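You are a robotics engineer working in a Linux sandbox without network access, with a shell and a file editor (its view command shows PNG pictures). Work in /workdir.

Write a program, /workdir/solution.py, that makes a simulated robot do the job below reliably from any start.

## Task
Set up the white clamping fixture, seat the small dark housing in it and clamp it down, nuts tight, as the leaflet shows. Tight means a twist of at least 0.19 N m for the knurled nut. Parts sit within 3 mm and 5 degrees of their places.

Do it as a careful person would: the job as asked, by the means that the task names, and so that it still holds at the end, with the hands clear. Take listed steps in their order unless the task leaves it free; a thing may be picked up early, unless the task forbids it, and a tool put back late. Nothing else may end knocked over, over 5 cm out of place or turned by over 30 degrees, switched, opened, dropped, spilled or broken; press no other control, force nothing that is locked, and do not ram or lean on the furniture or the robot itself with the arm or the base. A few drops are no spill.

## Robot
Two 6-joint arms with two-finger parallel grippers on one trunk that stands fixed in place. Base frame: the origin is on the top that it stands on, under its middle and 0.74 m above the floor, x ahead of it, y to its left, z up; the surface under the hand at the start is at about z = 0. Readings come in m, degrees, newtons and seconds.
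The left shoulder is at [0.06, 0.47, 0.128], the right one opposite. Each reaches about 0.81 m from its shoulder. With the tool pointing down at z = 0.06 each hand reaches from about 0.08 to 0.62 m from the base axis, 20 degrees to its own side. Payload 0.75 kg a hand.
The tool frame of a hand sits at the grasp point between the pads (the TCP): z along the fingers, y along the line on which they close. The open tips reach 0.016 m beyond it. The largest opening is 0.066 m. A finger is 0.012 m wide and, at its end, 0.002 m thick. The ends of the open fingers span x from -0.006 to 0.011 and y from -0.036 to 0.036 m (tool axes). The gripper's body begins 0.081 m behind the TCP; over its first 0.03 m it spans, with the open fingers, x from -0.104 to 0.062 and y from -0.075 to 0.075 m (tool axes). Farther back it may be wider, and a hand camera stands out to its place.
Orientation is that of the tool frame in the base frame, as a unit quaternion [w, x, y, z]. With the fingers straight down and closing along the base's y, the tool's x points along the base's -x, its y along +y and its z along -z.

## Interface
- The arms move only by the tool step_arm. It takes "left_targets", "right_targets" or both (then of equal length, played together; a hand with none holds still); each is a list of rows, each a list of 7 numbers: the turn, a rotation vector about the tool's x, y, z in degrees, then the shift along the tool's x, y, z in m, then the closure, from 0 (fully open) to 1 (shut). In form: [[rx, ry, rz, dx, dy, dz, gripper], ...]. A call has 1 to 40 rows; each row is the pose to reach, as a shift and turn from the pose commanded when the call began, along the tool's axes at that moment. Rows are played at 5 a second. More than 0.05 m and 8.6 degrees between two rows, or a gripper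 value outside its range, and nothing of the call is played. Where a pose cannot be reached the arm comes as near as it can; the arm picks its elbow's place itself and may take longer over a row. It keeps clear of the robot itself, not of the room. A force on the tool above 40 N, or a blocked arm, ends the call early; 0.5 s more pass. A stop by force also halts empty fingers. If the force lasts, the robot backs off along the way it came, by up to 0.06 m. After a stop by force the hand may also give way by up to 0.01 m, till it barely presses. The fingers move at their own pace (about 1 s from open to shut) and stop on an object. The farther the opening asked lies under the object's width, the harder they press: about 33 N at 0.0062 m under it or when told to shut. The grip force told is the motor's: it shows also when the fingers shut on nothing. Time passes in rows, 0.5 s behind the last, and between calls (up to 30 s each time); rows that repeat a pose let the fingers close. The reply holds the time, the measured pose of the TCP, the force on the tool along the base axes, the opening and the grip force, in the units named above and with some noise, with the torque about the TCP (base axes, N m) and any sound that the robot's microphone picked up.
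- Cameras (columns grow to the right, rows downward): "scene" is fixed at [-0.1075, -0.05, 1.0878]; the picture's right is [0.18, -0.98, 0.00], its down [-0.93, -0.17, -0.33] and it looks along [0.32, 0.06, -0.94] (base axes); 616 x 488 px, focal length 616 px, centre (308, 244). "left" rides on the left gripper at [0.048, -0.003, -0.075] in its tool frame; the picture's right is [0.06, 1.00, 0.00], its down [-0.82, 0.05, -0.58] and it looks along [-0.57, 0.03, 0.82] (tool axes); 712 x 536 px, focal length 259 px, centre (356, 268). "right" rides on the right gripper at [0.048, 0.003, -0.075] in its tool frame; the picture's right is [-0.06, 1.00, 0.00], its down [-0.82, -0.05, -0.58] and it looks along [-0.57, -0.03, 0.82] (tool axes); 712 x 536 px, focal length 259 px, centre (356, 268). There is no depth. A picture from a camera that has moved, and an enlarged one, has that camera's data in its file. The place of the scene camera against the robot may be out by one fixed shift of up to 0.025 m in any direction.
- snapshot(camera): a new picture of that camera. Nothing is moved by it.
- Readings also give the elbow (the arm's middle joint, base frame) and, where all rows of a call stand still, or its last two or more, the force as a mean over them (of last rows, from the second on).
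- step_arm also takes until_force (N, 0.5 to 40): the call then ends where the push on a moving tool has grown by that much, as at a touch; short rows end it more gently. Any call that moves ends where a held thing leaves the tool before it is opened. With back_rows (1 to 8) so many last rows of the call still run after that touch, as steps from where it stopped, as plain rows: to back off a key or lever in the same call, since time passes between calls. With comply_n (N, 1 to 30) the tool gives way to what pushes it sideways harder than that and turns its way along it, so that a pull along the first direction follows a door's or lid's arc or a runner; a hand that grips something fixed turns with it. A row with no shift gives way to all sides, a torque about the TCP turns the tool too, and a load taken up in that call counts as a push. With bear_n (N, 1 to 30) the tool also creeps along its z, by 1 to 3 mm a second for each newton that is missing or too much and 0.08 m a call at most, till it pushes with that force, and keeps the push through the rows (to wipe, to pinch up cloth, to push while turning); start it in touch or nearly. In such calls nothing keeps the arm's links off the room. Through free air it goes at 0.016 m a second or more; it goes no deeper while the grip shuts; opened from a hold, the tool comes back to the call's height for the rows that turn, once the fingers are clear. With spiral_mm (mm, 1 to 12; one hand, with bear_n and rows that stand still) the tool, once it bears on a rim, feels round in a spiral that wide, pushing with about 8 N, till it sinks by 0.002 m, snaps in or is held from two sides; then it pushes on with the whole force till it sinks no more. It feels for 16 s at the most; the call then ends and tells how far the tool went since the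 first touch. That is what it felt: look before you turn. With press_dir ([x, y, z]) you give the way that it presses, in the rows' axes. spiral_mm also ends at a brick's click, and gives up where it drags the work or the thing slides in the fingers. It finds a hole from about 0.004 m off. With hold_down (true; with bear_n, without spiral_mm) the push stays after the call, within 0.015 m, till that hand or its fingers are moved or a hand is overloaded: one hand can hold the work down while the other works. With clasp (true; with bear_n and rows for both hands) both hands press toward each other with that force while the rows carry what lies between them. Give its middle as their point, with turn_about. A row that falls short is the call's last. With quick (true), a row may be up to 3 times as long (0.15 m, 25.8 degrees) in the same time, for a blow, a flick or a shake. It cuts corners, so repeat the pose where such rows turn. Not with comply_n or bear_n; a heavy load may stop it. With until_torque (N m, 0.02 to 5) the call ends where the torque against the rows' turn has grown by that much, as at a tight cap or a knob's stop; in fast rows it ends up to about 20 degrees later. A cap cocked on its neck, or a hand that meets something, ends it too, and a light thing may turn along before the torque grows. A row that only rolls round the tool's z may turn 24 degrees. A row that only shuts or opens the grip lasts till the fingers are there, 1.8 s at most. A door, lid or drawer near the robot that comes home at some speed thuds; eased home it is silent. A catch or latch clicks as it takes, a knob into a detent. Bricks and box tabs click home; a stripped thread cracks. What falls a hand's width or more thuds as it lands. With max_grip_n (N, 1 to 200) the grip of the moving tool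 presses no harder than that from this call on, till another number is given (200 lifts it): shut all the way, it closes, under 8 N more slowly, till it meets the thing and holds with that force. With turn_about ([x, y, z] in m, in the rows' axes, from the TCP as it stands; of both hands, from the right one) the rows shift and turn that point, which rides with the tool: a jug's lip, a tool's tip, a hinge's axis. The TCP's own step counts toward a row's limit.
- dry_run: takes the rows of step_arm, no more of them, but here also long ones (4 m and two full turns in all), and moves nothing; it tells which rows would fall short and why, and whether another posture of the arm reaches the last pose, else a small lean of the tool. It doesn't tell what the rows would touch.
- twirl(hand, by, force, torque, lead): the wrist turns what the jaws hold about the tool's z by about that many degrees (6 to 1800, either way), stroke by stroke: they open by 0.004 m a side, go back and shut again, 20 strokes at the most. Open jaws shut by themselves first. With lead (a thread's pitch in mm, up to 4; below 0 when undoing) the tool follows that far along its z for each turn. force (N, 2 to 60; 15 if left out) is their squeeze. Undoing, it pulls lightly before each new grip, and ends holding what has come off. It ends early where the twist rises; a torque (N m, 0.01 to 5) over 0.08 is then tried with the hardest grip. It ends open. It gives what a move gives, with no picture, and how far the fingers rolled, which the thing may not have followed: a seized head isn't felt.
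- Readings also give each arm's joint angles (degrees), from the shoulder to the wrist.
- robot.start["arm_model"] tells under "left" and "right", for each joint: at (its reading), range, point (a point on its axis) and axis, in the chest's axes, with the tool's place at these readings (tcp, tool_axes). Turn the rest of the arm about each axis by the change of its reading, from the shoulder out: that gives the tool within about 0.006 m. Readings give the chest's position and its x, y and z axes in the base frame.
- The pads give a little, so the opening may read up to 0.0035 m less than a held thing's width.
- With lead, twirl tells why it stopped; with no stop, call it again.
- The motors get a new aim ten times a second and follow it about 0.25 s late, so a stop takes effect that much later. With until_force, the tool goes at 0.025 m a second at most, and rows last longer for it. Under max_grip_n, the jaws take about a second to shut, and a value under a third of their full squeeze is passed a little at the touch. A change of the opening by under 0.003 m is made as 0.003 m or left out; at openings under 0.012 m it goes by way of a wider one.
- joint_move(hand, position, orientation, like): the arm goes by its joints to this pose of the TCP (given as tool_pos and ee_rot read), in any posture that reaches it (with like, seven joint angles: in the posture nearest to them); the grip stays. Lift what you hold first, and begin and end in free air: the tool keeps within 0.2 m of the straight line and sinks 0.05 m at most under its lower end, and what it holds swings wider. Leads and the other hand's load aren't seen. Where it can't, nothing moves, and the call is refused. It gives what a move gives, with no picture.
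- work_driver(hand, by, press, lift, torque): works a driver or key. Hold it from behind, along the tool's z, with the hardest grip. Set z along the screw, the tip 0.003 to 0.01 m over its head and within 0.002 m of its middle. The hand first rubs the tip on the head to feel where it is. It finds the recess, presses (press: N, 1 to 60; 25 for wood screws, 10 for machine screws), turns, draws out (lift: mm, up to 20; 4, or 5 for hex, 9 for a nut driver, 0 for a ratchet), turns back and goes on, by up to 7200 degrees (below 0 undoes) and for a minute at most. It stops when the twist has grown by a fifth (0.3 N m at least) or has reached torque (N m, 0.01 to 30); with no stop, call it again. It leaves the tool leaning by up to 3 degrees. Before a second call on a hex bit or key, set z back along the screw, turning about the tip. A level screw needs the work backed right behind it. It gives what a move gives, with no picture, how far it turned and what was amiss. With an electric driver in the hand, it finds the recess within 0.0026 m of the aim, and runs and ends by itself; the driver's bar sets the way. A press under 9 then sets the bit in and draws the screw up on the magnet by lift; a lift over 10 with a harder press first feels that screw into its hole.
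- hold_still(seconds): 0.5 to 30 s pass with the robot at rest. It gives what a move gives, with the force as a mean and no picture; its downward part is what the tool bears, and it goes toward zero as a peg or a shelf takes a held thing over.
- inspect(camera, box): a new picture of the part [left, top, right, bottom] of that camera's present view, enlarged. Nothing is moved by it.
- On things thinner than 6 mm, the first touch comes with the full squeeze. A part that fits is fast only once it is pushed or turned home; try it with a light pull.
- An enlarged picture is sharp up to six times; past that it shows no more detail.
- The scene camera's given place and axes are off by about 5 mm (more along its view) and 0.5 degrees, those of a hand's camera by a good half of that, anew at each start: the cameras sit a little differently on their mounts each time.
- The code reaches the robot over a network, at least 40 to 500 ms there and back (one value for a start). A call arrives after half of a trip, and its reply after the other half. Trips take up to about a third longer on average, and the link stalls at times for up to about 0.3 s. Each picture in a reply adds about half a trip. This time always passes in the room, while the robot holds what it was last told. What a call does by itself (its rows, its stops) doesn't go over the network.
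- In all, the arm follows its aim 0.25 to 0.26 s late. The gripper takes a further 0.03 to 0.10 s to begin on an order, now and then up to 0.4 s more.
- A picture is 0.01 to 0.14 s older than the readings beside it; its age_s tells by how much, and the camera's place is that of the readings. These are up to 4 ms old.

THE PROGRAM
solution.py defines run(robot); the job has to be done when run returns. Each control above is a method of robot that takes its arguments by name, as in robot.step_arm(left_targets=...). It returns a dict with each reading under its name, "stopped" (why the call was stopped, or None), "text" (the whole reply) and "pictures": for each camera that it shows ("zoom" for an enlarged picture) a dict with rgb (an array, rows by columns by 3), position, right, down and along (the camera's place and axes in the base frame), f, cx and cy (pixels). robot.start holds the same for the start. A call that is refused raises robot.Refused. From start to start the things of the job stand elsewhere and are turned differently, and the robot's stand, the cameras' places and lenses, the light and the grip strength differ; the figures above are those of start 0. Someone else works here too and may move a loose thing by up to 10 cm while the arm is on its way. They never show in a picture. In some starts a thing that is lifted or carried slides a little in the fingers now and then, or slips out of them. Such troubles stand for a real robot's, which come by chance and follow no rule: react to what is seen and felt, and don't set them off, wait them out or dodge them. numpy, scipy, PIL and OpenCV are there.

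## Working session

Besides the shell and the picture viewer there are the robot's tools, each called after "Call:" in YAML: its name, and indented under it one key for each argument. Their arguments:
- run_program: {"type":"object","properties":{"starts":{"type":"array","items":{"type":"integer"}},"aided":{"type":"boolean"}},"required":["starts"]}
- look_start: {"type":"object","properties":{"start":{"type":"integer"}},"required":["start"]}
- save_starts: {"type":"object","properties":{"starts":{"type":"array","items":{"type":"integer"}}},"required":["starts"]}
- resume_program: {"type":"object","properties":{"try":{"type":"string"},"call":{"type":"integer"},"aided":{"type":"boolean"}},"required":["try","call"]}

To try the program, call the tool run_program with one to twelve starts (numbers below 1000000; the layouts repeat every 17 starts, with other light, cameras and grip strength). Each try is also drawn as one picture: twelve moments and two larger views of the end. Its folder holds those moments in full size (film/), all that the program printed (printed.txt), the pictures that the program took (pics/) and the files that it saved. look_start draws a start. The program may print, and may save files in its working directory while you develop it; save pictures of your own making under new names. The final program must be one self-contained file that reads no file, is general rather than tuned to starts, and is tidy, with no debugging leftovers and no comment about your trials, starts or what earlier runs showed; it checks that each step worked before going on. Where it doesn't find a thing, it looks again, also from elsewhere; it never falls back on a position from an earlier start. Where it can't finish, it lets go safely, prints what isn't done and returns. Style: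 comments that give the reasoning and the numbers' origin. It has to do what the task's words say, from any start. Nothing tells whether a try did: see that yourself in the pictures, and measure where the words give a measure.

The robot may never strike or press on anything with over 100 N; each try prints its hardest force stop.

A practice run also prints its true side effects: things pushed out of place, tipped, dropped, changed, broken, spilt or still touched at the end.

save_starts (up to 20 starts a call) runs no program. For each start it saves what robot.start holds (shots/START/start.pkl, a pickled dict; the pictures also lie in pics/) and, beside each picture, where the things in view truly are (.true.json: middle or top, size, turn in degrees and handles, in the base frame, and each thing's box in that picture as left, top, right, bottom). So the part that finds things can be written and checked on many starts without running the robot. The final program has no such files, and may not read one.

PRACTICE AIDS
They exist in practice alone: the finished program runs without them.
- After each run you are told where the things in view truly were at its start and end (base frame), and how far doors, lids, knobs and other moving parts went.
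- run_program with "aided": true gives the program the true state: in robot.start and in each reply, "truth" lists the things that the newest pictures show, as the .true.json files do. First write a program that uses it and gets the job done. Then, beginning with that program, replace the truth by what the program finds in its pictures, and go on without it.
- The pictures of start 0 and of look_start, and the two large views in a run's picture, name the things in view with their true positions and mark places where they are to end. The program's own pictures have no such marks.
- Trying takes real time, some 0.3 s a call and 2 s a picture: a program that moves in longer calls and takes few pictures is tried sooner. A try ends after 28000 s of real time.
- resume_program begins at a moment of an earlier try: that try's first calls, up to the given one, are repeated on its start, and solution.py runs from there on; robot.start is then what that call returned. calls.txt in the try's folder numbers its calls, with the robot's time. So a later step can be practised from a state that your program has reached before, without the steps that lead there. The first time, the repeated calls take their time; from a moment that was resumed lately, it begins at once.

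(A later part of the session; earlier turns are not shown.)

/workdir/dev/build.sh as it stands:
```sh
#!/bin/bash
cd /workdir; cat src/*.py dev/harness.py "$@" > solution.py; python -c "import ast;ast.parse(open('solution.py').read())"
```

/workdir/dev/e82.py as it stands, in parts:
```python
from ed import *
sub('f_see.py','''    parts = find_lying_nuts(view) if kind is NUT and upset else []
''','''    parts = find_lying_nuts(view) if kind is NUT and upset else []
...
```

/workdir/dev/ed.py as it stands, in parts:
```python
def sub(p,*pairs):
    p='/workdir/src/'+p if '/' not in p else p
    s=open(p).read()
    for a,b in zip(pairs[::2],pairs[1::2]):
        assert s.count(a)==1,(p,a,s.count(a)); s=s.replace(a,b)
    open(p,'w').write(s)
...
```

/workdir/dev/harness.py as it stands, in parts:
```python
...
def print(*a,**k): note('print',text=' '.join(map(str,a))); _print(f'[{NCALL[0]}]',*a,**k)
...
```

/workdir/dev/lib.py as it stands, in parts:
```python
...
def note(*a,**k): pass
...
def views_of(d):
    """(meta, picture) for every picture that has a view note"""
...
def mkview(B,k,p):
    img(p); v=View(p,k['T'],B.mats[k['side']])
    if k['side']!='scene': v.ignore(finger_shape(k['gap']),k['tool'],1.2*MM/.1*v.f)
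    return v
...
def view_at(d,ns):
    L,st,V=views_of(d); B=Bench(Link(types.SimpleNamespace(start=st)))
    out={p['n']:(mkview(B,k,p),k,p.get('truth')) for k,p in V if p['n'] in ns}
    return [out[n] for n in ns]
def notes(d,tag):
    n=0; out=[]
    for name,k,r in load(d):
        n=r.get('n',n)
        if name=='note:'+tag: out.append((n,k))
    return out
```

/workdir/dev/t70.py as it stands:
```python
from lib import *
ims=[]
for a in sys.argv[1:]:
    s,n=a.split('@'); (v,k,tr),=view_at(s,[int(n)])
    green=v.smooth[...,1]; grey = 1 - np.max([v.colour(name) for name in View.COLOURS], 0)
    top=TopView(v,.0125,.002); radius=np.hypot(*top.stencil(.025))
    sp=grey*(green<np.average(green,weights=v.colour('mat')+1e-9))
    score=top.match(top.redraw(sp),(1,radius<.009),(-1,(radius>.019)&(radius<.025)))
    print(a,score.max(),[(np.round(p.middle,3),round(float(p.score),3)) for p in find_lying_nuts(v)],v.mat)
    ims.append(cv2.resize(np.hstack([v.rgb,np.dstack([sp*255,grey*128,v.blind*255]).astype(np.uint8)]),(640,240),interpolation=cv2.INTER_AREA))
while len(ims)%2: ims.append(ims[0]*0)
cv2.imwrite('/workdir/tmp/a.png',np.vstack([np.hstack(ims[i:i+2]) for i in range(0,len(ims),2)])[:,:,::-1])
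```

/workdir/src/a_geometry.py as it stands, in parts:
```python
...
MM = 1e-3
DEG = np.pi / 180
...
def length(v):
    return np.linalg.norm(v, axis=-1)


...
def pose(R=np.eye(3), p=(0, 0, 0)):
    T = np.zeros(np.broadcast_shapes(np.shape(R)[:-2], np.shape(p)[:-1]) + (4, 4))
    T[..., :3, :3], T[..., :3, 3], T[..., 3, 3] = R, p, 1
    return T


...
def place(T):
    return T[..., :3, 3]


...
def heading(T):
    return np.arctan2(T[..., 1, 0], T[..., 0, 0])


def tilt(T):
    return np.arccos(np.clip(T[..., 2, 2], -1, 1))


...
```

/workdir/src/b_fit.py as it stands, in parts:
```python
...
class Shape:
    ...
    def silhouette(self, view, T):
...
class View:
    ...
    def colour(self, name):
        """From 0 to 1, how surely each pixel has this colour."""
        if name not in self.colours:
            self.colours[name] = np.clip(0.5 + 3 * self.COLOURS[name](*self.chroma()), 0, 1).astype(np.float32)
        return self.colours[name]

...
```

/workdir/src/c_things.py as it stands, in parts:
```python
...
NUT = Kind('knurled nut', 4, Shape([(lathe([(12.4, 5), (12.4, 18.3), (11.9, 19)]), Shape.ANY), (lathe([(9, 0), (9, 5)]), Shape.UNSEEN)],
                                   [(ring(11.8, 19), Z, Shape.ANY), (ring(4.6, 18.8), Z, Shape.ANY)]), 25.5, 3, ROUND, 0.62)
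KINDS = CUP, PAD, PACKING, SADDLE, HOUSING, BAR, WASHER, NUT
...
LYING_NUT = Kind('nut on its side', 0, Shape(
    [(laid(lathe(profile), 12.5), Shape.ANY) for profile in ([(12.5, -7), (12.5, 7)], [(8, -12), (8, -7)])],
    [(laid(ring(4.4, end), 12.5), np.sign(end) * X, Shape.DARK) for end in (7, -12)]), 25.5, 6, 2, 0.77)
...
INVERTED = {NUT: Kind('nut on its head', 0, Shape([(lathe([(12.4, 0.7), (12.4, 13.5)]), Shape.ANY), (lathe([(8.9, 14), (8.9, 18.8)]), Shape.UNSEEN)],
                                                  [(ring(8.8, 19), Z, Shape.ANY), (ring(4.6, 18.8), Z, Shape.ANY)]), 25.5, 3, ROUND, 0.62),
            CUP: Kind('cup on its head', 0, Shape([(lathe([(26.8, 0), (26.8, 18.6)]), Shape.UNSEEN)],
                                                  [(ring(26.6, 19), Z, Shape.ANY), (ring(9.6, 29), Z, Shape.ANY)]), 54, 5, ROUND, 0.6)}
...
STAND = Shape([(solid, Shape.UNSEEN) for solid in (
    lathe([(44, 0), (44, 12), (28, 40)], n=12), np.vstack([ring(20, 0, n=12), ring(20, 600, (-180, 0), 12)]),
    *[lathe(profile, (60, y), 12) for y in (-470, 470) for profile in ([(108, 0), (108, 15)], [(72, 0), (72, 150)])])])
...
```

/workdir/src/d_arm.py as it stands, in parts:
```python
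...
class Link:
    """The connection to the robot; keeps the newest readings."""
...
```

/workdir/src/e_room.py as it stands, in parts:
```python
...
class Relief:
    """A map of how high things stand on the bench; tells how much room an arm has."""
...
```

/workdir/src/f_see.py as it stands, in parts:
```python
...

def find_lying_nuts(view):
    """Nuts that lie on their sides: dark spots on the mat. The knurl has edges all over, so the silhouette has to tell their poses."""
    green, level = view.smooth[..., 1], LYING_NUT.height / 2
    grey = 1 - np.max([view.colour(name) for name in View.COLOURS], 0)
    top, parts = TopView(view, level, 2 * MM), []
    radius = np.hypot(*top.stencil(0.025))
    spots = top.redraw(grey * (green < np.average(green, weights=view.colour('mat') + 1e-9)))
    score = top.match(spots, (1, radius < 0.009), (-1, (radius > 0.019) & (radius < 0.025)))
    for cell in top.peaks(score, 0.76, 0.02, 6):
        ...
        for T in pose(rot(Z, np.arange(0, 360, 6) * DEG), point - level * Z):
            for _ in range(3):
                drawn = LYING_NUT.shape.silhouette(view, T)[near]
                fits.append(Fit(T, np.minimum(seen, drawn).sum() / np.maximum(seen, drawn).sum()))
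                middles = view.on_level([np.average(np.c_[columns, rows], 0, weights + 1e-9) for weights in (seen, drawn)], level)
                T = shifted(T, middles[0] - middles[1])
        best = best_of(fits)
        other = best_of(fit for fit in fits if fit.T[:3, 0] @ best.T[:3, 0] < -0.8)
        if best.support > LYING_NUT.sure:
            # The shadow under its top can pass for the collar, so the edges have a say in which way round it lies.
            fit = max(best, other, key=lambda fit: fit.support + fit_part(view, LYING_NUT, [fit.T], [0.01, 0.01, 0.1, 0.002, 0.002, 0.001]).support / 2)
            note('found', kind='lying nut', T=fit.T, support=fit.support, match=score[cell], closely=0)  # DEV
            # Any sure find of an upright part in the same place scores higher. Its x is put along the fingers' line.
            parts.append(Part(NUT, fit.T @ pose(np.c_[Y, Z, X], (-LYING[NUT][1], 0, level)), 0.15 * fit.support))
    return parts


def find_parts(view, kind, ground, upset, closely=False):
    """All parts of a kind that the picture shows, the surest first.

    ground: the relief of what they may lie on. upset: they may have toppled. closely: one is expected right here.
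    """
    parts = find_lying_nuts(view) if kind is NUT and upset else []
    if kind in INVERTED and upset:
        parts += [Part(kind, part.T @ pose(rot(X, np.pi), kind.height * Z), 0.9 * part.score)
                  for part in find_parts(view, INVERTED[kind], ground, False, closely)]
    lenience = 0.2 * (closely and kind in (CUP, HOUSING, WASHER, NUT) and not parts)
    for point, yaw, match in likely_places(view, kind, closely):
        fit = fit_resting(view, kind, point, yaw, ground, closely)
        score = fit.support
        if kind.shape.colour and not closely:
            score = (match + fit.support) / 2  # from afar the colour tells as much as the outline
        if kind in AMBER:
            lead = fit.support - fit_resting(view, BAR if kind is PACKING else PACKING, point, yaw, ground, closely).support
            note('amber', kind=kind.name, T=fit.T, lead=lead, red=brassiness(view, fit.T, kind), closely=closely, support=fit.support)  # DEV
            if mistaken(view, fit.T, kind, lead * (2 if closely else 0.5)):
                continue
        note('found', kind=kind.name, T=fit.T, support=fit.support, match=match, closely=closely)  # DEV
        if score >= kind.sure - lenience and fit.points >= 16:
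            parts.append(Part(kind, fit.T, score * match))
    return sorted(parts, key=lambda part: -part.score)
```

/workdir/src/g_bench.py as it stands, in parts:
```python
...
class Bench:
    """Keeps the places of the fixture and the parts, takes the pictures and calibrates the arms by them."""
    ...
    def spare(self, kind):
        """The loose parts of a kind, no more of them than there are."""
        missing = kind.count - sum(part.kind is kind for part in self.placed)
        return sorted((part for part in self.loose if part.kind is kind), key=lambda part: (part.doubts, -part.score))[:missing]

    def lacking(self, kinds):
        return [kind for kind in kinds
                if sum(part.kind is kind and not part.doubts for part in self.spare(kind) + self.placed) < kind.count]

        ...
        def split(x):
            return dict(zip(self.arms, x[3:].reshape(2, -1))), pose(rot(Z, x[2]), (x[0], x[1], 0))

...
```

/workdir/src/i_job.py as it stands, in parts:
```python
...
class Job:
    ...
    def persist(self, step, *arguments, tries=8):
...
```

```bash
cd /workdir; cat src/h_plan.py
```

```text
# ---------------------------------------------------------------- choosing hand, grip and posture
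# Every choice gets a cost: about 1 for something awkward, infinite for what can't be done.

LEANS = np.array([0, 3, 6, 9, 13, 18, 24, 30, 37, 44, -3, -6, -9, -13, -18, -24, -30, -37, -44]) * DEG
TIP_CORNERS = np.array([(-1.5, 0, 16), (8.5, 0, 16)]) * MM
CAMERA = np.array([48, 0, -75]) * MM
LOOK_BACK = 0.045  # the hand looks at a part from this far behind its grip
SIGHT = unit(TIP + LOOK_BACK * Z - CAMERA)  # the camera's line of sight to it then, in the tool's axes
LET_GO = 9 * MM  # by how much the fingers open to let go
RELAY = 2.5  # the cost of putting a part down on the mat to take it anew


def grips(kind):
    """The ways to hold a part, as poses of the tool in its frame. The tool may lean about the fingers' line."""
    leans = LEANS[np.abs(LEANS) < 20 * DEG] if kind is HOUSING else LEANS
    R = pointing_down(0, leans)
    corners = R @ TIP_CORNERS.T
    lower = TIP_CORNERS[corners[:, 2].argmin(1)]
    # A far leaning finger grips with its lower corner.
    middle = np.array([2.5, 0, 16]) * MM
    touch = (R @ (middle + 0.6 * np.clip(np.abs(leans) / (20 * DEG) - 0.5, 0, 1)[:, None] * (lower - middle))[..., None])[..., 0]
    poses = pose(R, np.c_[-touch[:, :2], kind.tips - corners[:, 2].min(1)])
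    if kind is HOUSING:
        # It is wider than the hand opens, so it is taken by its wall, where the fingers' line passes over its middle.
        # The fingers follow the wall's slope; else the housing would swing by that much as it is lifted.
        sites = [pose(rot(Z, yaw * DEG), np.r_[site, 0] * MM) @ turned(pose(rot(Z, turn)), rot(X, slope * DEG), 0.112 * Z)
                 for site, yaw, slope in (((16.5, 37.7), -25.3, -11.5), ((16.5, -38), 26.5, 7.5)) for turn in (0, np.pi)]
        return np.concatenate([site @ poses for site in sites])
    return poses


def slant(tools):
    """How far the fingers are from pointing straight down."""
    return np.pi - tilt(tools)


def effort(arm, relief, tools, shifts, gap):
    """The cost of each tool pose, and of the same poses shifted: for joints near their ends and for little room."""
    q = arm.solve(np.stack([shifted(tools, shift) for shift in shifts], -3))
    ease = arm.ease(q).min(-1)
    cost = np.where(ease < 0, np.inf, 2 * (1 - np.minimum(ease, 1)) ** 2)
    able = np.isfinite(cost)
    if able.any():
        room = relief.room(arm, q[able].reshape(-1, 6), gap).reshape(-1, len(shifts)).min(1)
        cost[able] += np.where(room < 0, np.inf, np.interp(room, Relief.MARGINS, (3, 1.5, 0.7, 0.3, 0.1, 0)))
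    return cost + 0.1 * np.abs(q[..., 0, 5] - arm.joints()[5])


def picks(arm, relief, part):
    """Tool poses that grip the part, and their costs: a row for each of its grips."""
    (kind, T), roll = part.stance(), 0
    if kind in STRAPS and tilt(T) > 14 * DEG:
        # A strap that leans far or lies on its side is taken across its width as seen from above.
        roll = np.arctan2(T[2, 1], T[2, 2])
        corners = apply(T, kind.shape.corners)
        T = pose(rot(Z, heading(T)), np.r_[(corners.min(0) + corners.max(0))[:2] / 2, corners[:, 2].min()])
    ways, extra = [pose()], [0]
    if kind in STRAPS:
        # Rolling the hand sideways helps with its reach, and gets a finger under a leaning strap. One that stands
        # on edge is held high up, so that it can be tipped over its lower edge.
        best, high = (0, 7 * MM - kind.tips) if abs(roll) > 60 * DEG else (np.clip(0.6 * roll, -20 * DEG, 20 * DEG), 0)
        choices = list(itertools.product(np.array([0, 7, -7, 14, -14, 21, -21, 28, -28]) * DEG, (0, 2.5 * MM)))
        ways = [raised(turned(pose(), rot(X, angle), kind.tips * Z), lift + max(high, (kind.width / 2 + 3 * MM) * abs(np.sin(angle))))
                for angle, lift in choices]
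        extra = [((angle - best) / (12 * DEG)) ** 2 + lift / (2 * MM) for angle, lift in choices]
    ways, extra = (np.array(ways)[:, None] @ kind.turns).reshape(-1, 4, 4), np.repeat(extra, len(kind.turns))
    # In a tight spot the hand may come down off the part's middle: across it, or along a strap.
    offsets = [(0, 0, 0)] + [(along, across, 0) for along in ((0, 0.014, -0.014, 0.026, -0.026) if kind in STRAPS else [0])
                             for across in ((0, 3.5 * MM, -3.5 * MM) if kind is not HOUSING else [0])][1:]
    all_tools, costs = [], []
    for offset in offsets:
        tools = T @ ways @ shifted(grips(kind), offset)[:, None]
        cost = effort(arm, relief, tools, (0, -LOOK_BACK * tools[..., :3, 2]), kind.gap)
        for R in part.failed_grips:
            cost = cost + 1.5 * ((axes(tools) * R).sum((-1, -2)) > 1 + 2 * np.cos(20 * DEG))
        if kind is not part.kind:
            # The hand leans over the toppled part's top, so that it can stand it up by leaning the other way.
            cost = cost + (slant(inverse(part.T) @ tools) / (22 * DEG)) ** 2
        grazing = np.clip(np.arccos(-(axes(tools) @ SIGHT)[..., 2]) / (10 * DEG) - 4.5, 0, None)
        all_tools.append(tools)
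        costs.append(cost + extra + (slant(tools) / (30 * DEG)) ** 2 + grazing ** 2 + np.abs(offset) @ (1 / 0.014, 1 / 0.0035, 0))
        if costs[0].min() < 2 or arm.ease(arm.solve(tools)).max() < 0:
            break
    return np.concatenate(all_tools, 1), np.concatenate(costs, 1)


def placings(arm, relief, seat, fixture, held):
    """Tool poses that have the part in its seat, and their costs: a row for each way that it may lie in the hand."""
    kind = seat.kind
    tools = fixture @ seat.T @ kind.turns @ inverse(held)[:, None]
    cost = effort(arm, relief, tools, np.outer(np.linspace(seat.release, seat.hover, 3), Z), min(kind.width + 8 * MM, arm.OPENING))
    sideways = 0 if kind is HOUSING else np.abs(tools[..., 2, 1]) / np.sin(8 * DEG)
    # A small part's distance from the camera is hard to tell. Seen aslant, that shows as an error to the side;
    # and a nut that is seen end-on can't be told from one that stands a few mm higher.
    aslant = np.arccos(-held[:, :3, 2] @ unit(TIP - 0.008 * Z - CAMERA))[:, None] / DEG
    awkward = np.abs(aslant - np.clip(aslant, *{WASHER: (0, 33), NUT: (22, 36)}.get(kind, (0, 180)))) / 6
    return tools, cost + (slant(tools) / (18 * DEG)) ** 2 + sideways ** 2 + awkward ** 2


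def round_stud(bench, nut, z, arms):
    """Of these arms the best, and its most upright pose with the fingertips at this level round a nut's stud."""
    relief, middle, options = Relief(bench.things(without=[nut])), np.r_[nut.T[:2, 3], z + 0.008], []
    for arm in arms:
        R = pointing_down(np.arctan2(*(middle - arm.shoulder)[1::-1]), np.arange(0, 25) * DEG)
        tools = pose(R, middle - 0.008 * R[..., 2])
        options.append((arm, *cheapest(tools, effort(arm, relief, tools, [0], NUT.gap) + (slant(tools) / (5 * DEG)) ** 2)))
    arm, T, cost = min(options, key=lambda option: option[2])
    if not np.isfinite(cost):
        raise Trouble('no hand gets at a nut from above')
    return arm, T


def cheapest(tools, cost):
    index = np.unravel_index(cost.argmin(), cost.shape)
    return tools[index], cost[index]


def choose(bench, seat):
    """The arm and the part for a seat, what each of its grips costs later on, and which arm seats such a part best."""
    relief, held = Relief(bench.things()), inverse(grips(seat.kind))
    later = {arm: placings(arm, relief, seat, bench.fixture, held)[1].min(1) for arm in bench.arms}
    seater = min(bench.arms, key=lambda arm: later[arm].min())
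    options = []
    for part in bench.spare(seat.kind):
        relief = Relief(bench.things(without=[part]))
        for arm in bench.arms:
            onward = np.minimum(later[arm], later[seater].min() + RELAY)
            cost = (picks(arm, relief, part)[1].min(1) + onward).min() + 10 * (arm is part.handed_over_by) + 6 * part.doubts
            options.append((cost, arm, part, onward))
    cost, arm, part, onward = min(options, key=lambda option: option[0], default=(np.inf,) * 4)
    if not np.isfinite(cost):
        for part in bench.spare(seat.kind):
            bench.doubt(part)
        raise Trouble(f'no way to bring a {seat.kind.name} to its place')
    return arm, part, onward, seater, later[seater]


def hemmed_in(bench):
    """Of the parts that come after the housing, those that will be much harder to get at once it is seated."""
    housing, found = bench.spare(HOUSING), []
    for part in [part for kind in (BAR, WASHER, NUT) for part in bench.spare(kind) if apart(part.T, bench.fixture) < 0.22]:
        now = Relief(bench.things(without=[part]))
        then = Relief(bench.things(without=[part] + housing) + bench.to_come())
        cost, arm = min(((picks(arm, now, part)[1].min(), arm) for arm in bench.arms), key=lambda option: option[0])
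        if min(picks(arm, then, part)[1].min() for arm in bench.arms) > cost + RELAY:
            found.append((arm, part))
    return found


def lowest_points(arm):
    """What may meet the mat as a part is put down, in the tool's frame: its corners, the opened fingertips and,
    with 5 mm to spare, the ends of the fingers' rail."""
    tips = [TIP_CORNERS + side * (arm.gap + LET_GO) / 2 * Y for side in (1, -1)]
    return np.vstack([apply(arm.part.held, arm.part.kind.shape.corners), *tips, box((-20, 33), (-80, 80), [-70]) * MM])


def resting_place(bench, arm, taker, onward=0):
    """A tool pose that stands the held part on free mat, where the taker can get at it with a grip that suits it later on."""
    part, relief, later = arm.part, Relief(bench.things()), Relief(bench.things() + bench.to_come())
    kind = part.kind
    spots = box(np.arange(0.08, 0.5, 0.01), np.arange(-0.42, 0.43, 0.01), [0])
    from_any, from_tall = (cv2.distanceTransform((later.maps[0] <= level).astype(np.uint8), cv2.DIST_L2, 5)[tuple(later.cells(spots).T)]
                           * later.CELL for level in (0, LOW - 0.01))
    free = np.minimum(from_any - (kind.foot + kind.width / 2) / 2, from_tall - kind.size / 2)
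    crowded = np.where(free < 0.006, np.inf, 2 * np.clip(1 - free / 0.04, 0, 1) ** 2 + np.clip(1.5 - from_tall / 0.08, 0, 1) ** 2)
    rough = crowded + length(spots - place(part.T))
    for hand in (arm, taker):
        outward = np.arctan2(*(spots - hand.shoulder)[:, 1::-1].T)
        rough += np.clip(1.5 - hand.ease(hand.solve(pose(pointing_down(outward), spots + 0.06 * Z))), 0, None)

    # A part that lies aslant in the hand needn't be set down level: from under its tipping angle it falls on its base.
    # One that was upside down only gets as far as its side. If all else fails, it is put down as it hangs from an upright hand.
    rolls = np.unique(np.linspace(-1, 1, 7) * {PACKING: 50, BAR: 40, SADDLE: 24, NUT: 24, CUP: 12}.get(kind, 0) * DEG)
    side = -np.sign(part.held[2, 1]) if kind in INVERTED and part.held[2, 2] > 0.5 else 0
    yaws = pose(rot(Z, np.arange(0, 360, 15) * DEG))
    tools = yaws @ np.vstack([pose(rot(X, rolls + side * np.pi / 2)) @ inverse(part.held), [pose(pointing_down(0))]])[:, None]
    tools = shifted(tools, -place(tools @ part.held))
    tools = raised(tools, -apply(tools, lowest_points(arm))[..., 2].min(-1))
    drop = apply(tools @ part.held, kind.shape.corners)[..., 2].min(-1)
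    extra = np.r_[(rolls / (25 * DEG)) ** 2, 30][:, None] + (tools[..., 2, 1] / np.sin(25 * DEG)) ** 2 + (drop / 0.005) ** 2
    takes = yaws[:1 if kind.round else None, None, None] @ kind.turns[:, None] @ grips(kind)
    footprint = kind.shape.skin[kind.shape.skin[:, 2] < LOW] * (1, 1, 0)
    options = []
    while len(options) < 8 and np.isfinite(rough.min()):
        best = rough.argmin()
        spot, cost = spots[best], crowded[best] + length(spots[best] - place(part.T))
        rough[length(spots - spot) < 0.015] = np.inf
        under = later.maps[3][tuple(np.moveaxis(later.cells(apply(yaws, footprint) + spot), -1, 0))]  # with 6 mm to spare
        there = shifted(tools, spot)
        cost = cost + np.where(under.any(1), np.inf, 0) + extra + effort(arm, relief, there, (0, 0.03 * Z, -0.03 * there[..., :3, 2]), arm.gap + LET_GO)
        if np.isfinite(cost.min()):
            taking = effort(taker, later, shifted(takes, spot), (0, 0.03 * Z), kind.gap) + (slant(takes) / (30 * DEG)) ** 2
            options.append(cheapest(there, cost + (taking + np.minimum(onward, 2 * RELAY)).min((1, 2))))
            options = [option for option in options if np.isfinite(option[1])]
    if not options:
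        raise Trouble(f'no place to put the {kind.name} down')
    return min(options, key=lambda option: option[1])[0]


def viewpoint(bench, point, distance, unlike=None):
    """An arm, and a pose from which its camera has the point just in front of the fingertips; if need be, from a new side."""
    relief = Relief(bench.things())
    tools = shifted(WASHER.turns @ grips(WASHER)[:, None] @ pose(p=-distance * Z), point)
    cost = (slant(tools) / (20 * DEG)) ** 2 + (0 if unlike is None else 2 * np.cos(heading(tools) - heading(unlike)))
    options = [(arm, *cheapest(tools, cost + effort(arm, relief, tools, [0], arm.OPENING))) for arm in bench.arms]
    arm, T, cost = min(options, key=lambda option: option[2])
    return (arm, T) if np.isfinite(cost) else (None, None)
```

```bash
cd /workdir/dev; cat > t72.py <<'E'
from lib import *
for d in sorted(glob.glob('/workdir/runs/02[3-9]*')+glob.glob('/workdir/runs/030*')):
    d=d.split('/')[-1]
    for n,k in notes(d,'grip'):
        if k['kind']=='thick washer' and k['gap']>.022 or k['kind'] in('packing piece','clamp bar') and k['gap']<.012: print(d,n,k['kind'],round(k['gap']*1000,1))
E
python t72.py; cat ed.py; python t70.py 030_start35@129 030_start42@97 030_start17@144
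```

```text
023_start18 526 thick washer 24.2
023_start19 248 packing piece 5.2
023_start19 262 packing piece 5.2
023_start19 277 packing piece 5.2
023_start19 293 packing piece 5.2
023_start19 309 packing piece 5.2
023_start19 324 packing piece 5.2
023_start19 339 packing piece 5.2
023_start19 357 packing piece 5.2
023_start19 372 packing piece 5.2
023_start19 386 packing piece 5.2
023_start19 401 packing piece 5.2
023_start19 419 packing piece 5.2
023_start19 435 packing piece 5.2
023_start19 450 packing piece 5.2
023_start19 466 packing piece 5.2
023_start19 485 packing piece 5.2
023_start19 501 packing piece 5.2
023_start19 516 packing piece 5.2
023_start19 531 packing piece 5.2
023_start19 548 packing piece 5.2
023_start19 563 packing piece 5.2
023_start19 577 packing piece 5.2
023_start19 591 packing piece 5.2
023_start19 609 packing piece 5.2
023_start19 623 packing piece 5.2
023_start19 638 packing piece 5.2
023_start19 652 packing piece 5.2
023_start19 670 packing piece 5.2
023_start19 686 packing piece 5.2
023_start21 269 clamp bar 0.0
023_start22 171 packing piece 5.3
023_start22 188 packing piece 5.3
023_start22 204 packing piece 5.3
023_start22 219 packing piece 5.3
023_start22 236 packing piece 5.3
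023_start22 251 packing piece 5.3
023_start22 266 packing piece 5.3
023_start22 281 packing piece 5.3
023_start22 377 packing piece 5.3
023_start22 505 packing piece 5.3
023_start22 520 packing piece 5.3
023_start22 540 packing piece 5.3
023_start22 556 packing piece 5.3
023_start22 571 packing piece 5.3
023_start23 387 clamp bar 0.0
023_start23 464 clamp bar 11.4
024_start10 89 clamp bar 11.5
025_start5 110 packing piece 5.1
026_start2 147 clamp bar 11.5
027_start34 162 packing piece 5.1
027_start36 116 packing piece 5.2
027_start39 166 packing piece 5.1
027_start50 114 packing piece 0.0
def sub(p,*pairs):
    p='/workdir/src/'+p if '/' not in p else p
    s=open(p).read()
    for a,b in zip(pairs[::2],pairs[1::2]):
        assert s.count(a)==1,(p,a,s.count(a)); s=s.replace(a,b)
    open(p,'w').write(s)
def between(p,a,b,new):
    p='/workdir/src/'+p if '/' not in p else p
    s=open(p).read(); assert s.count(a)==1,(a,s.count(a)); i=s.index(a); j=len(s) if b is None else s.index(b,i); open(p,'w').write(s[:i]+new+s[j:])
030_start35@129 0.9664829 [] (np.float32(-0.18906593), np.float32(-0.23872209))
030_start42@97 0.8182852 [] (np.float32(-0.16694355), np.float32(-0.22970533))
030_start17@144 0.8812291 [] (np.float32(-0.21732211), np.float32(-0.17938423))
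```

```bash
cd /workdir/dev; cat > t73.py <<'E'
import lib
from lib import *
from multiprocessing import Pool
def one(d):
    L,st,V=views_of(d); B=Bench(Link(types.SimpleNamespace(start=st))); out=[]
    LYING_NUT.sure=0.5
    rec=[]
    lib.note=lambda t,**k: rec.append(k)
    for k,p in V:
        tr=p.get('truth') or []
        nuts=[t for t in tr if 'nut' in t['name'] and 60<t['tilt']<120 and t['centre'][2]<.03]
        if not nuts and p['n']%7: continue
        v=mkview(B,k,p); rec.clear()
        try: find_lying_nuts(v)
        except Exception as e: continue
        for f in rec:
            c=f['T'][:3,3]
            near=sorted(tr,key=lambda t:length(np.array(t['centre'][:2])-c[:2]))[:1]
            lab='none'
            if near and length(np.array(near[0]['centre'][:2])-c[:2])<.02: lab=near[0]['name']+(' lying' if near[0] in nuts else '')
            out.append((lab,k['side']=='scene',f['support'],f['match'],d,p['n']))
    return out
if __name__=='__main__':
    ds=[d.split('/')[-1] for pat in sys.argv[1:] for d in sorted(glob.glob(f'/workdir/runs/{pat}*'))]
    with Pool(2) as P: A=sum(P.map(one,ds),[])
    pickle.dump(A,open('/workdir/tmp/t73.pk','wb'))
    for key in sorted({a[:2] for a in A}):
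        x=np.array([a[2:4] for a in A if a[:2]==key]); print(key,len(x),np.percentile(x[:,0],[0,10,50,90,100]).round(2),np.percentile(x[:,1],[0,10,50,90,100]).round(2))
E
time python t73.py 030 027_start41 027_start36 026
```

```text
('brass packing piece', False) 1 [0.58 0.58 0.58 0.58 0.58] [0.82 0.82 0.82 0.82 0.82]
('knurled nut', False) 37 [0.62 0.8  0.91 0.93 0.94] [0.84 0.88 0.97 1.   1.  ]
('knurled nut', True) 79 [0.83 0.85 0.89 0.92 0.94] [0.8  0.85 0.93 1.   1.  ]
('knurled nut lying', False) 13 [0.61 0.74 0.85 0.93 0.94] [0.78 0.81 0.88 0.99 0.99]
('knurled nut lying', True) 29 [0.72 0.77 0.89 0.95 0.96] [0.83 0.87 0.96 0.99 0.99]
('locating cup', False) 1 [0.6 0.6 0.6 0.6 0.6] [0.8 0.8 0.8 0.8 0.8]
('none', False) 101 [0.51 0.57 0.68 0.84 0.94] [0.76 0.78 0.86 0.98 1.  ]
('none', True) 200 [0.48 0.53 0.67 0.88 0.94] [0.76 0.78 0.84 0.98 1.  ]
('small axle housing', False) 1 [0.71 0.71 0.71 0.71 0.71] [0.87 0.87 0.87 0.87 0.87]
('small axle housing', True) 4 [0.75 0.76 0.77 0.78 0.79] [0.76 0.76 0.77 0.77 0.77]
('thick washer', False) 1 [0.55 0.55 0.55 0.55 0.55] [0.91 0.91 0.91 0.91 0.91]
('thick washer', True) 15 [0.48 0.5  0.52 0.57 0.57] [0.76 0.77 0.79 0.8  0.81]
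real	1m4.099s
user	1m54.827s
sys	0m0.852s
```

```bash
cd /workdir/dev; cat > e_tmp.py <<'E'
from ed import *
sub('f_see.py','def find_lying_nuts(view):','def find_lying_nuts(view, closely):',
 'if best.support > LYING_NUT.sure:','if best.support > LYING_NUT.sure - 0.17 * closely:',
 'parts = find_lying_nuts(view) if','parts = find_lying_nuts(view, closely) if',
 '''        note('found', kind=kind.name, T=fit.T, support=fit.support, match=match, closely=closely)  # DEV
''','''        if kind is INVERTED[NUT] and not dark(view, fit.T, kind):
            continue
        note('found', kind=kind.name, T=fit.T, support=fit.support, match=match, closely=closely)  # DEV
''',
 '''def find_lying_nuts(''','''def dark(view, T, kind):
    """A nut on its head has much the same rings as a washer; but it is blackened, and the washer as bright as the mat."""
    green, inside = view.smooth[..., 1], kind.shape.silhouette(view, T) * (1 - view.blind) > 0
    return inside.any() and np.median(green[inside]) < 0.8 * np.average(green, weights=view.colour('mat') + 1e-9)


def find_lying_nuts(''')
E
python e_tmp.py; cat > t74.py <<'E'
from lib import *
for a in sys.argv[1:]:
    s,n=a.split('@'); (v,k,tr),=view_at(s,[int(n)])
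    G=Relief([(STAND,pose())])
    print(a,[(np.round(p.middle,3),round(tilt(p.T)/DEG),round(float(p.score),3)) for p in find_parts(v,NUT,G,True,True)],[(t['name'][-6:],t['centre'],t['tilt']) for t in tr or [] if t['centre'][2]<.03 and ('nut' in t['name'] or 'washer' in t['name'])][:3])
E
python t74.py 030_start35@129 030_start42@97 030_start17@144; python show.py 030_start1018 150 166 found pick grip | cut -c1-220 | tail -30
```

```text
030_start35@129 [(array([0.354, 0.219, 0.012]), 90, 0.112)] [('washer', [0.101, 0.058, 0.003], 0), ('washer', [0.248, 0.144, 0.003], 0), ('washer', [0.121, -0.219, 0.003], 0)]
030_start42@97 [(array([0.294, 0.164, 0.012]), 90, 0.115)] [('washer', [0.259, -0.143, 0.003], 0), ('washer', [0.275, 0.083, 0.003], 0), ('washer', [0.29, 0.235, 0.003], 0)]
030_start17@144 [] [('washer', [0.066, -0.043, 0.003], 0), ('washer', [0.167, 0.138, 0.003], 0), ('washer', [0.226, -0.017, 0.003], 0)]
156 found lying nut (303,291,0) tilt 0 sup 0.92 match 0.93
156 found nut on its head (96,75,-0) tilt 0 sup 0.40 match 0.45
156 found nut on its head (209,109,0) tilt 0 sup 0.33 match 0.43
156 found nut on its head (151,-55,-0) tilt 0 sup 0.26 match 0.40
156 found nut on its head (429,108,12) tilt 0 sup 0.39 match 0.37
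156 found knurled nut (305,295,0) tilt 0 sup 0.76 match 0.72
156 found knurled nut (95,72,0) tilt 0 sup 0.50 match 0.53
156 found knurled nut (152,-54,0) tilt 0 sup 0.51 match 0.53
156 found knurled nut (211,109,0) tilt 0 sup 0.54 match 0.51
156 found knurled nut (403,92,0) tilt 0 sup 0.39 match 0.35
156 found knurled nut (173,201,0) tilt 0 sup 0.64 match 0.30
157 found lying nut (303,291,0) tilt 0 sup 0.93 match 0.93
157 found nut on its head (203,286,-0) tilt 0 sup 0.38 match 0.47
157 found nut on its head (432,107,12) tilt 0 sup 0.35 match 0.36
157 found nut on its head (307,298,0) tilt 0 sup 0.51 match 0.35
157 found nut on its head (173,197,-0) tilt 0 sup 0.46 match 0.31
157 found knurled nut (305,295,0) tilt 0 sup 0.79 match 0.69
157 found knurled nut (201,284,0) tilt 0 sup 0.49 match 0.44
157 found knurled nut (403,93,0) tilt 0 sup 0.24 match 0.33
157 found knurled nut (191,222,0) tilt 0 sup 0.38 match 0.32
157 found knurled nut (173,200,0) tilt 0 sup 0.59 match 0.31
157 found knurled nut (430,104,12) tilt 0 sup 0.34 match 0.30
160 found nut on its head (164,-39,1) tilt 6 sup 1.00 match 0.90
160 found knurled nut (163,-39,0) tilt 3 sup 1.00 match 0.36
160 pick knurled nut moved (-176.3,-0.6,-7.0)(10.3,13.5,19.5) at (162,-40,19) slant 18
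162 found nut on its head (184,-28,-1) tilt 0 sup 0.70 match 0.40
162 pick knurled nut moved (-3.6,4.6,2.7)(22.3,11.7,-1.1) at (184,-28,18) slant 44
165 found nut on its head (168,-45,1) tilt 0 sup 0.68 match 0.90
165 found knurled nut (167,-43,0) tilt 1 sup 0.90 match 0.37
165 pick knurled nut moved (0.1,0.2,-3.8)(-16.3,-16.7,1.7) at (168,-45,20) slant 43
```

```bash
cd /workdir; cat > dev/x22.py <<'E'


def _run(robot):
    job=Job(robot); job.bench.upset=True; job.persist(job.get_ready)
    print('fixture',np.round(place(job.bench.fixture),4),round(heading(job.bench.fixture)/DEG,2),'leaflet',np.round(place(job.bench.leaflet),3),'lacking',[k.name for k in job.bench.lacking(KINDS)])
    print([(p.kind.name[-6:],np.round(p.middle/MM).astype(int).tolist(),round(tilt(p.T)/DEG)) for k in KINDS for p in job.bench.spare(k)])
E
dev/build.sh dev/x22.py
```

```text
(no output)
```

Call:
run_program:
  starts: [1001,1006]
  aided: true

```text
start 1001: the program ran to its end; ended at 153 s after 54 calls; force stops 0; side effects: none; picture: runs/031_start1001/film.png
truly, at the start (base frame, m): locating cup middle [0.262, -0.037, 0.015], turned -73.0 degrees; nose pad middle [0.45, 0.195, 0.024], turned -90.0 degrees; small axle housing middle [0.359, -0.222, 0.068], turned 0.0 degrees; brass packing piece middle [0.354, 0.134, 0.011], turned -87.0 degrees; vee saddle middle [0.214, 0.077, 0.012], turned -74.0 degrees; clamp bar middle [0.321, -0.325, 0.006], turned 101.0 degrees; brass packing piece middle [0.293, 0.221, 0.003], turned -65.0 degrees; vee saddle middle [0.422, 0.275, 0.012], turned 120.0 degrees; clamp bar middle [0.122, -0.251, 0.006], turned 134.0 degrees; thick washer middle [0.108, 0.091, 0.003], turned 178.0 degrees; thick washer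 middle [0.219, 0.303, 0.003], turned 18.0 degrees; thick washer middle [0.166, -0.038, 0.003], turned 9.0 degrees; thick washer middle [0.226, 0.127, 0.003], turned -94.0 degrees; knurled nut middle [0.493, -0.206, 0.01], turned -161.0 degrees; knurled nut middle [0.311, 0.296, 0.01], turned -5.0 degrees; knurled nut middle [0.218, -0.113, 0.01], turned -25.0 degrees
truly, at the end (base frame, m): locating cup middle [0.262, -0.037, 0.015], turned -73.0 degrees; nose pad middle [0.45, 0.195, 0.024], turned -90.0 degrees; small axle housing middle [0.359, -0.222, 0.068], turned 0.0 degrees; brass packing piece middle [0.354, 0.134, 0.011], turned -87.0 degrees; vee saddle middle [0.214, 0.077, 0.012], turned -74.0 degrees; clamp bar middle [0.321, -0.325, 0.006], turned 101.0 degrees; brass packing piece middle [0.293, 0.221, 0.003], turned -65.0 degrees; vee saddle middle [0.422, 0.275, 0.012], turned 120.0 degrees; clamp bar middle [0.122, -0.251, 0.006], turned 134.0 degrees; thick washer middle [0.108, 0.091, 0.003], turned 178.0 degrees; thick washer middle [0.219, 0.303, 0.003], turned 18.0 degrees; thick washer middle [0.166, -0.038, 0.003], turned 9.0 degrees; thick washer middle [0.226, 0.127, 0.003], turned -94.0 degrees; knurled nut middle [0.493, -0.206, 0.01], turned -161.0 degrees; knurled nut middle [0.311, 0.296, 0.01], turned -5.0 degrees; knurled nut middle [0.218, -0.113, 0.01], turned -25.0 degrees
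[54] fixture [ 0.3667 -0.061   0.    ] 0.52 leaflet [ 0.158  0.113 -0.   ] lacking []
[54] [('ng cup', [258, -38, 14], 0), ('se pad', [445, 196, 23], 0), (' piece', [287, 220, 3], 0), (' piece', [349, 134, 11], 0), ('saddle', [416, 275, 12], 0), ('saddle', [209, 75, 12], 0), ('ousing', [357, -222, 69], 0), ('mp bar', [121, -253, 6], 0), ('mp bar', [321, -326, 6], 0), ('washer', [163, -40, 3], 0), ('washer', [104, 88, 3], 0), ('washer', [222, 125, 3], 0), ('washer', [213, 302, 3], 0), ('ed nut', [216, -114, 10], 0), ('ed nut', [481, -44, 10], 0), ('ed nut', [490, -205, 10], 0), ('ed nut', [305, 295, 10], 0)]

start 1006: the program ran to its end; ended at 149 s after 57 calls; force stops 0; side effects: none; picture: runs/031_start1006/film.png
truly, at the start (base frame, m): locating cup middle [0.174, 0.196, 0.015], turned 34.0 degrees; nose pad middle [0.45, 0.195, 0.024], turned -90.0 degrees; small axle housing middle [0.374, -0.298, 0.06], turned -33.0 degrees; brass packing piece middle [0.342, 0.136, 0.011], turned -75.0 degrees; vee saddle middle [0.23, -0.028, 0.012], turned -122.0 degrees; clamp bar middle [0.172, 0.095, 0.006], turned 141.0 degrees; brass packing piece middle [0.325, 0.226, 0.003], turned -68.0 degrees; vee saddle middle [0.111, 0.291, 0.012], turned 19.0 degrees; clamp bar middle [0.245, -0.11, 0.006], turned -98.0 degrees; thick washer middle [0.376, 0.282, 0.003], turned 111.0 degrees; thick washer middle [0.499, 0.297, 0.003], turned -152.0 degrees; thick washer middle [0.387, 0.077, 0.003], turned 4.0 degrees; thick washer middle [0.429, 0.307, 0.003], turned -132.0 degrees; knurled nut middle [0.229, -0.204, 0.01], turned 18.0 degrees; knurled nut middle [0.179, -0.18, 0.01], turned 179.0 degrees; knurled nut middle [0.212, -0.316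, 0.01], turned 67.0 degrees
truly, at the end (base frame, m): locating cup middle [0.174, 0.196, 0.015], turned 34.0 degrees; nose pad middle [0.45, 0.195, 0.024], turned -90.0 degrees; small axle housing middle [0.374, -0.298, 0.06], turned -33.0 degrees; brass packing piece middle [0.342, 0.136, 0.011], turned -75.0 degrees; vee saddle middle [0.23, -0.028, 0.012], turned -122.0 degrees; clamp bar middle [0.172, 0.095, 0.006], turned 141.0 degrees; brass packing piece middle [0.325, 0.226, 0.003], turned -68.0 degrees; vee saddle middle [0.111, 0.291, 0.012], turned 19.0 degrees; clamp bar middle [0.245, -0.11, 0.006], turned -98.0 degrees; thick washer middle [0.376, 0.282, 0.003], turned 111.0 degrees; thick washer middle [0.499, 0.297, 0.003], turned -152.0 degrees; thick washer middle [0.387, 0.077, 0.003], turned 4.0 degrees; thick washer middle [0.429, 0.307, 0.003], turned -132.0 degrees; knurled nut middle [0.229, -0.204, 0.01], turned 18.0 degrees; knurled nut middle [0.179, -0.18, 0.01], turned 179.0 degrees; knurled nut middle [0.212, -0.316, 0.01], turned 67.0 degrees
[8] Trying again: the left hand does not see the fixture.
[15] Trying again: the left hand does not see the fixture.
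[22] Trying again: the left hand does not see the fixture.
[29] Trying again: the left hand does not see the fixture.
[36] Trying again: the left hand does not see the fixture.
[43] Trying again: the left hand does not see the fixture.
[50] Trying again: the left hand does not see the fixture.
[57] Traceback (most recent call last):
  File "solution.py", line 2204, in run
    try: _run(robot)
         ~~~~^^^^^^^
  File "solution.py", line 2211, in _run
    job=Job(robot); job.bench.upset=True; job.persist(job.get_ready)
                                          ~~~~~~~~~~~^^^^^^^^^^^^^^^
  File "solution.py", line 2118, in persist
    return step(*arguments)
  File "solution.py", line 1699, in get_ready
    self.calibrate(arm)
    ~~~~~~~~~~~~~~^^^^^
  File "solution.py", line 1741, in calibrate
    raise Trouble(f'the {arm.side} hand does not see the fixture')
<run_path>.Trouble: the left hand does not see the fixture
```

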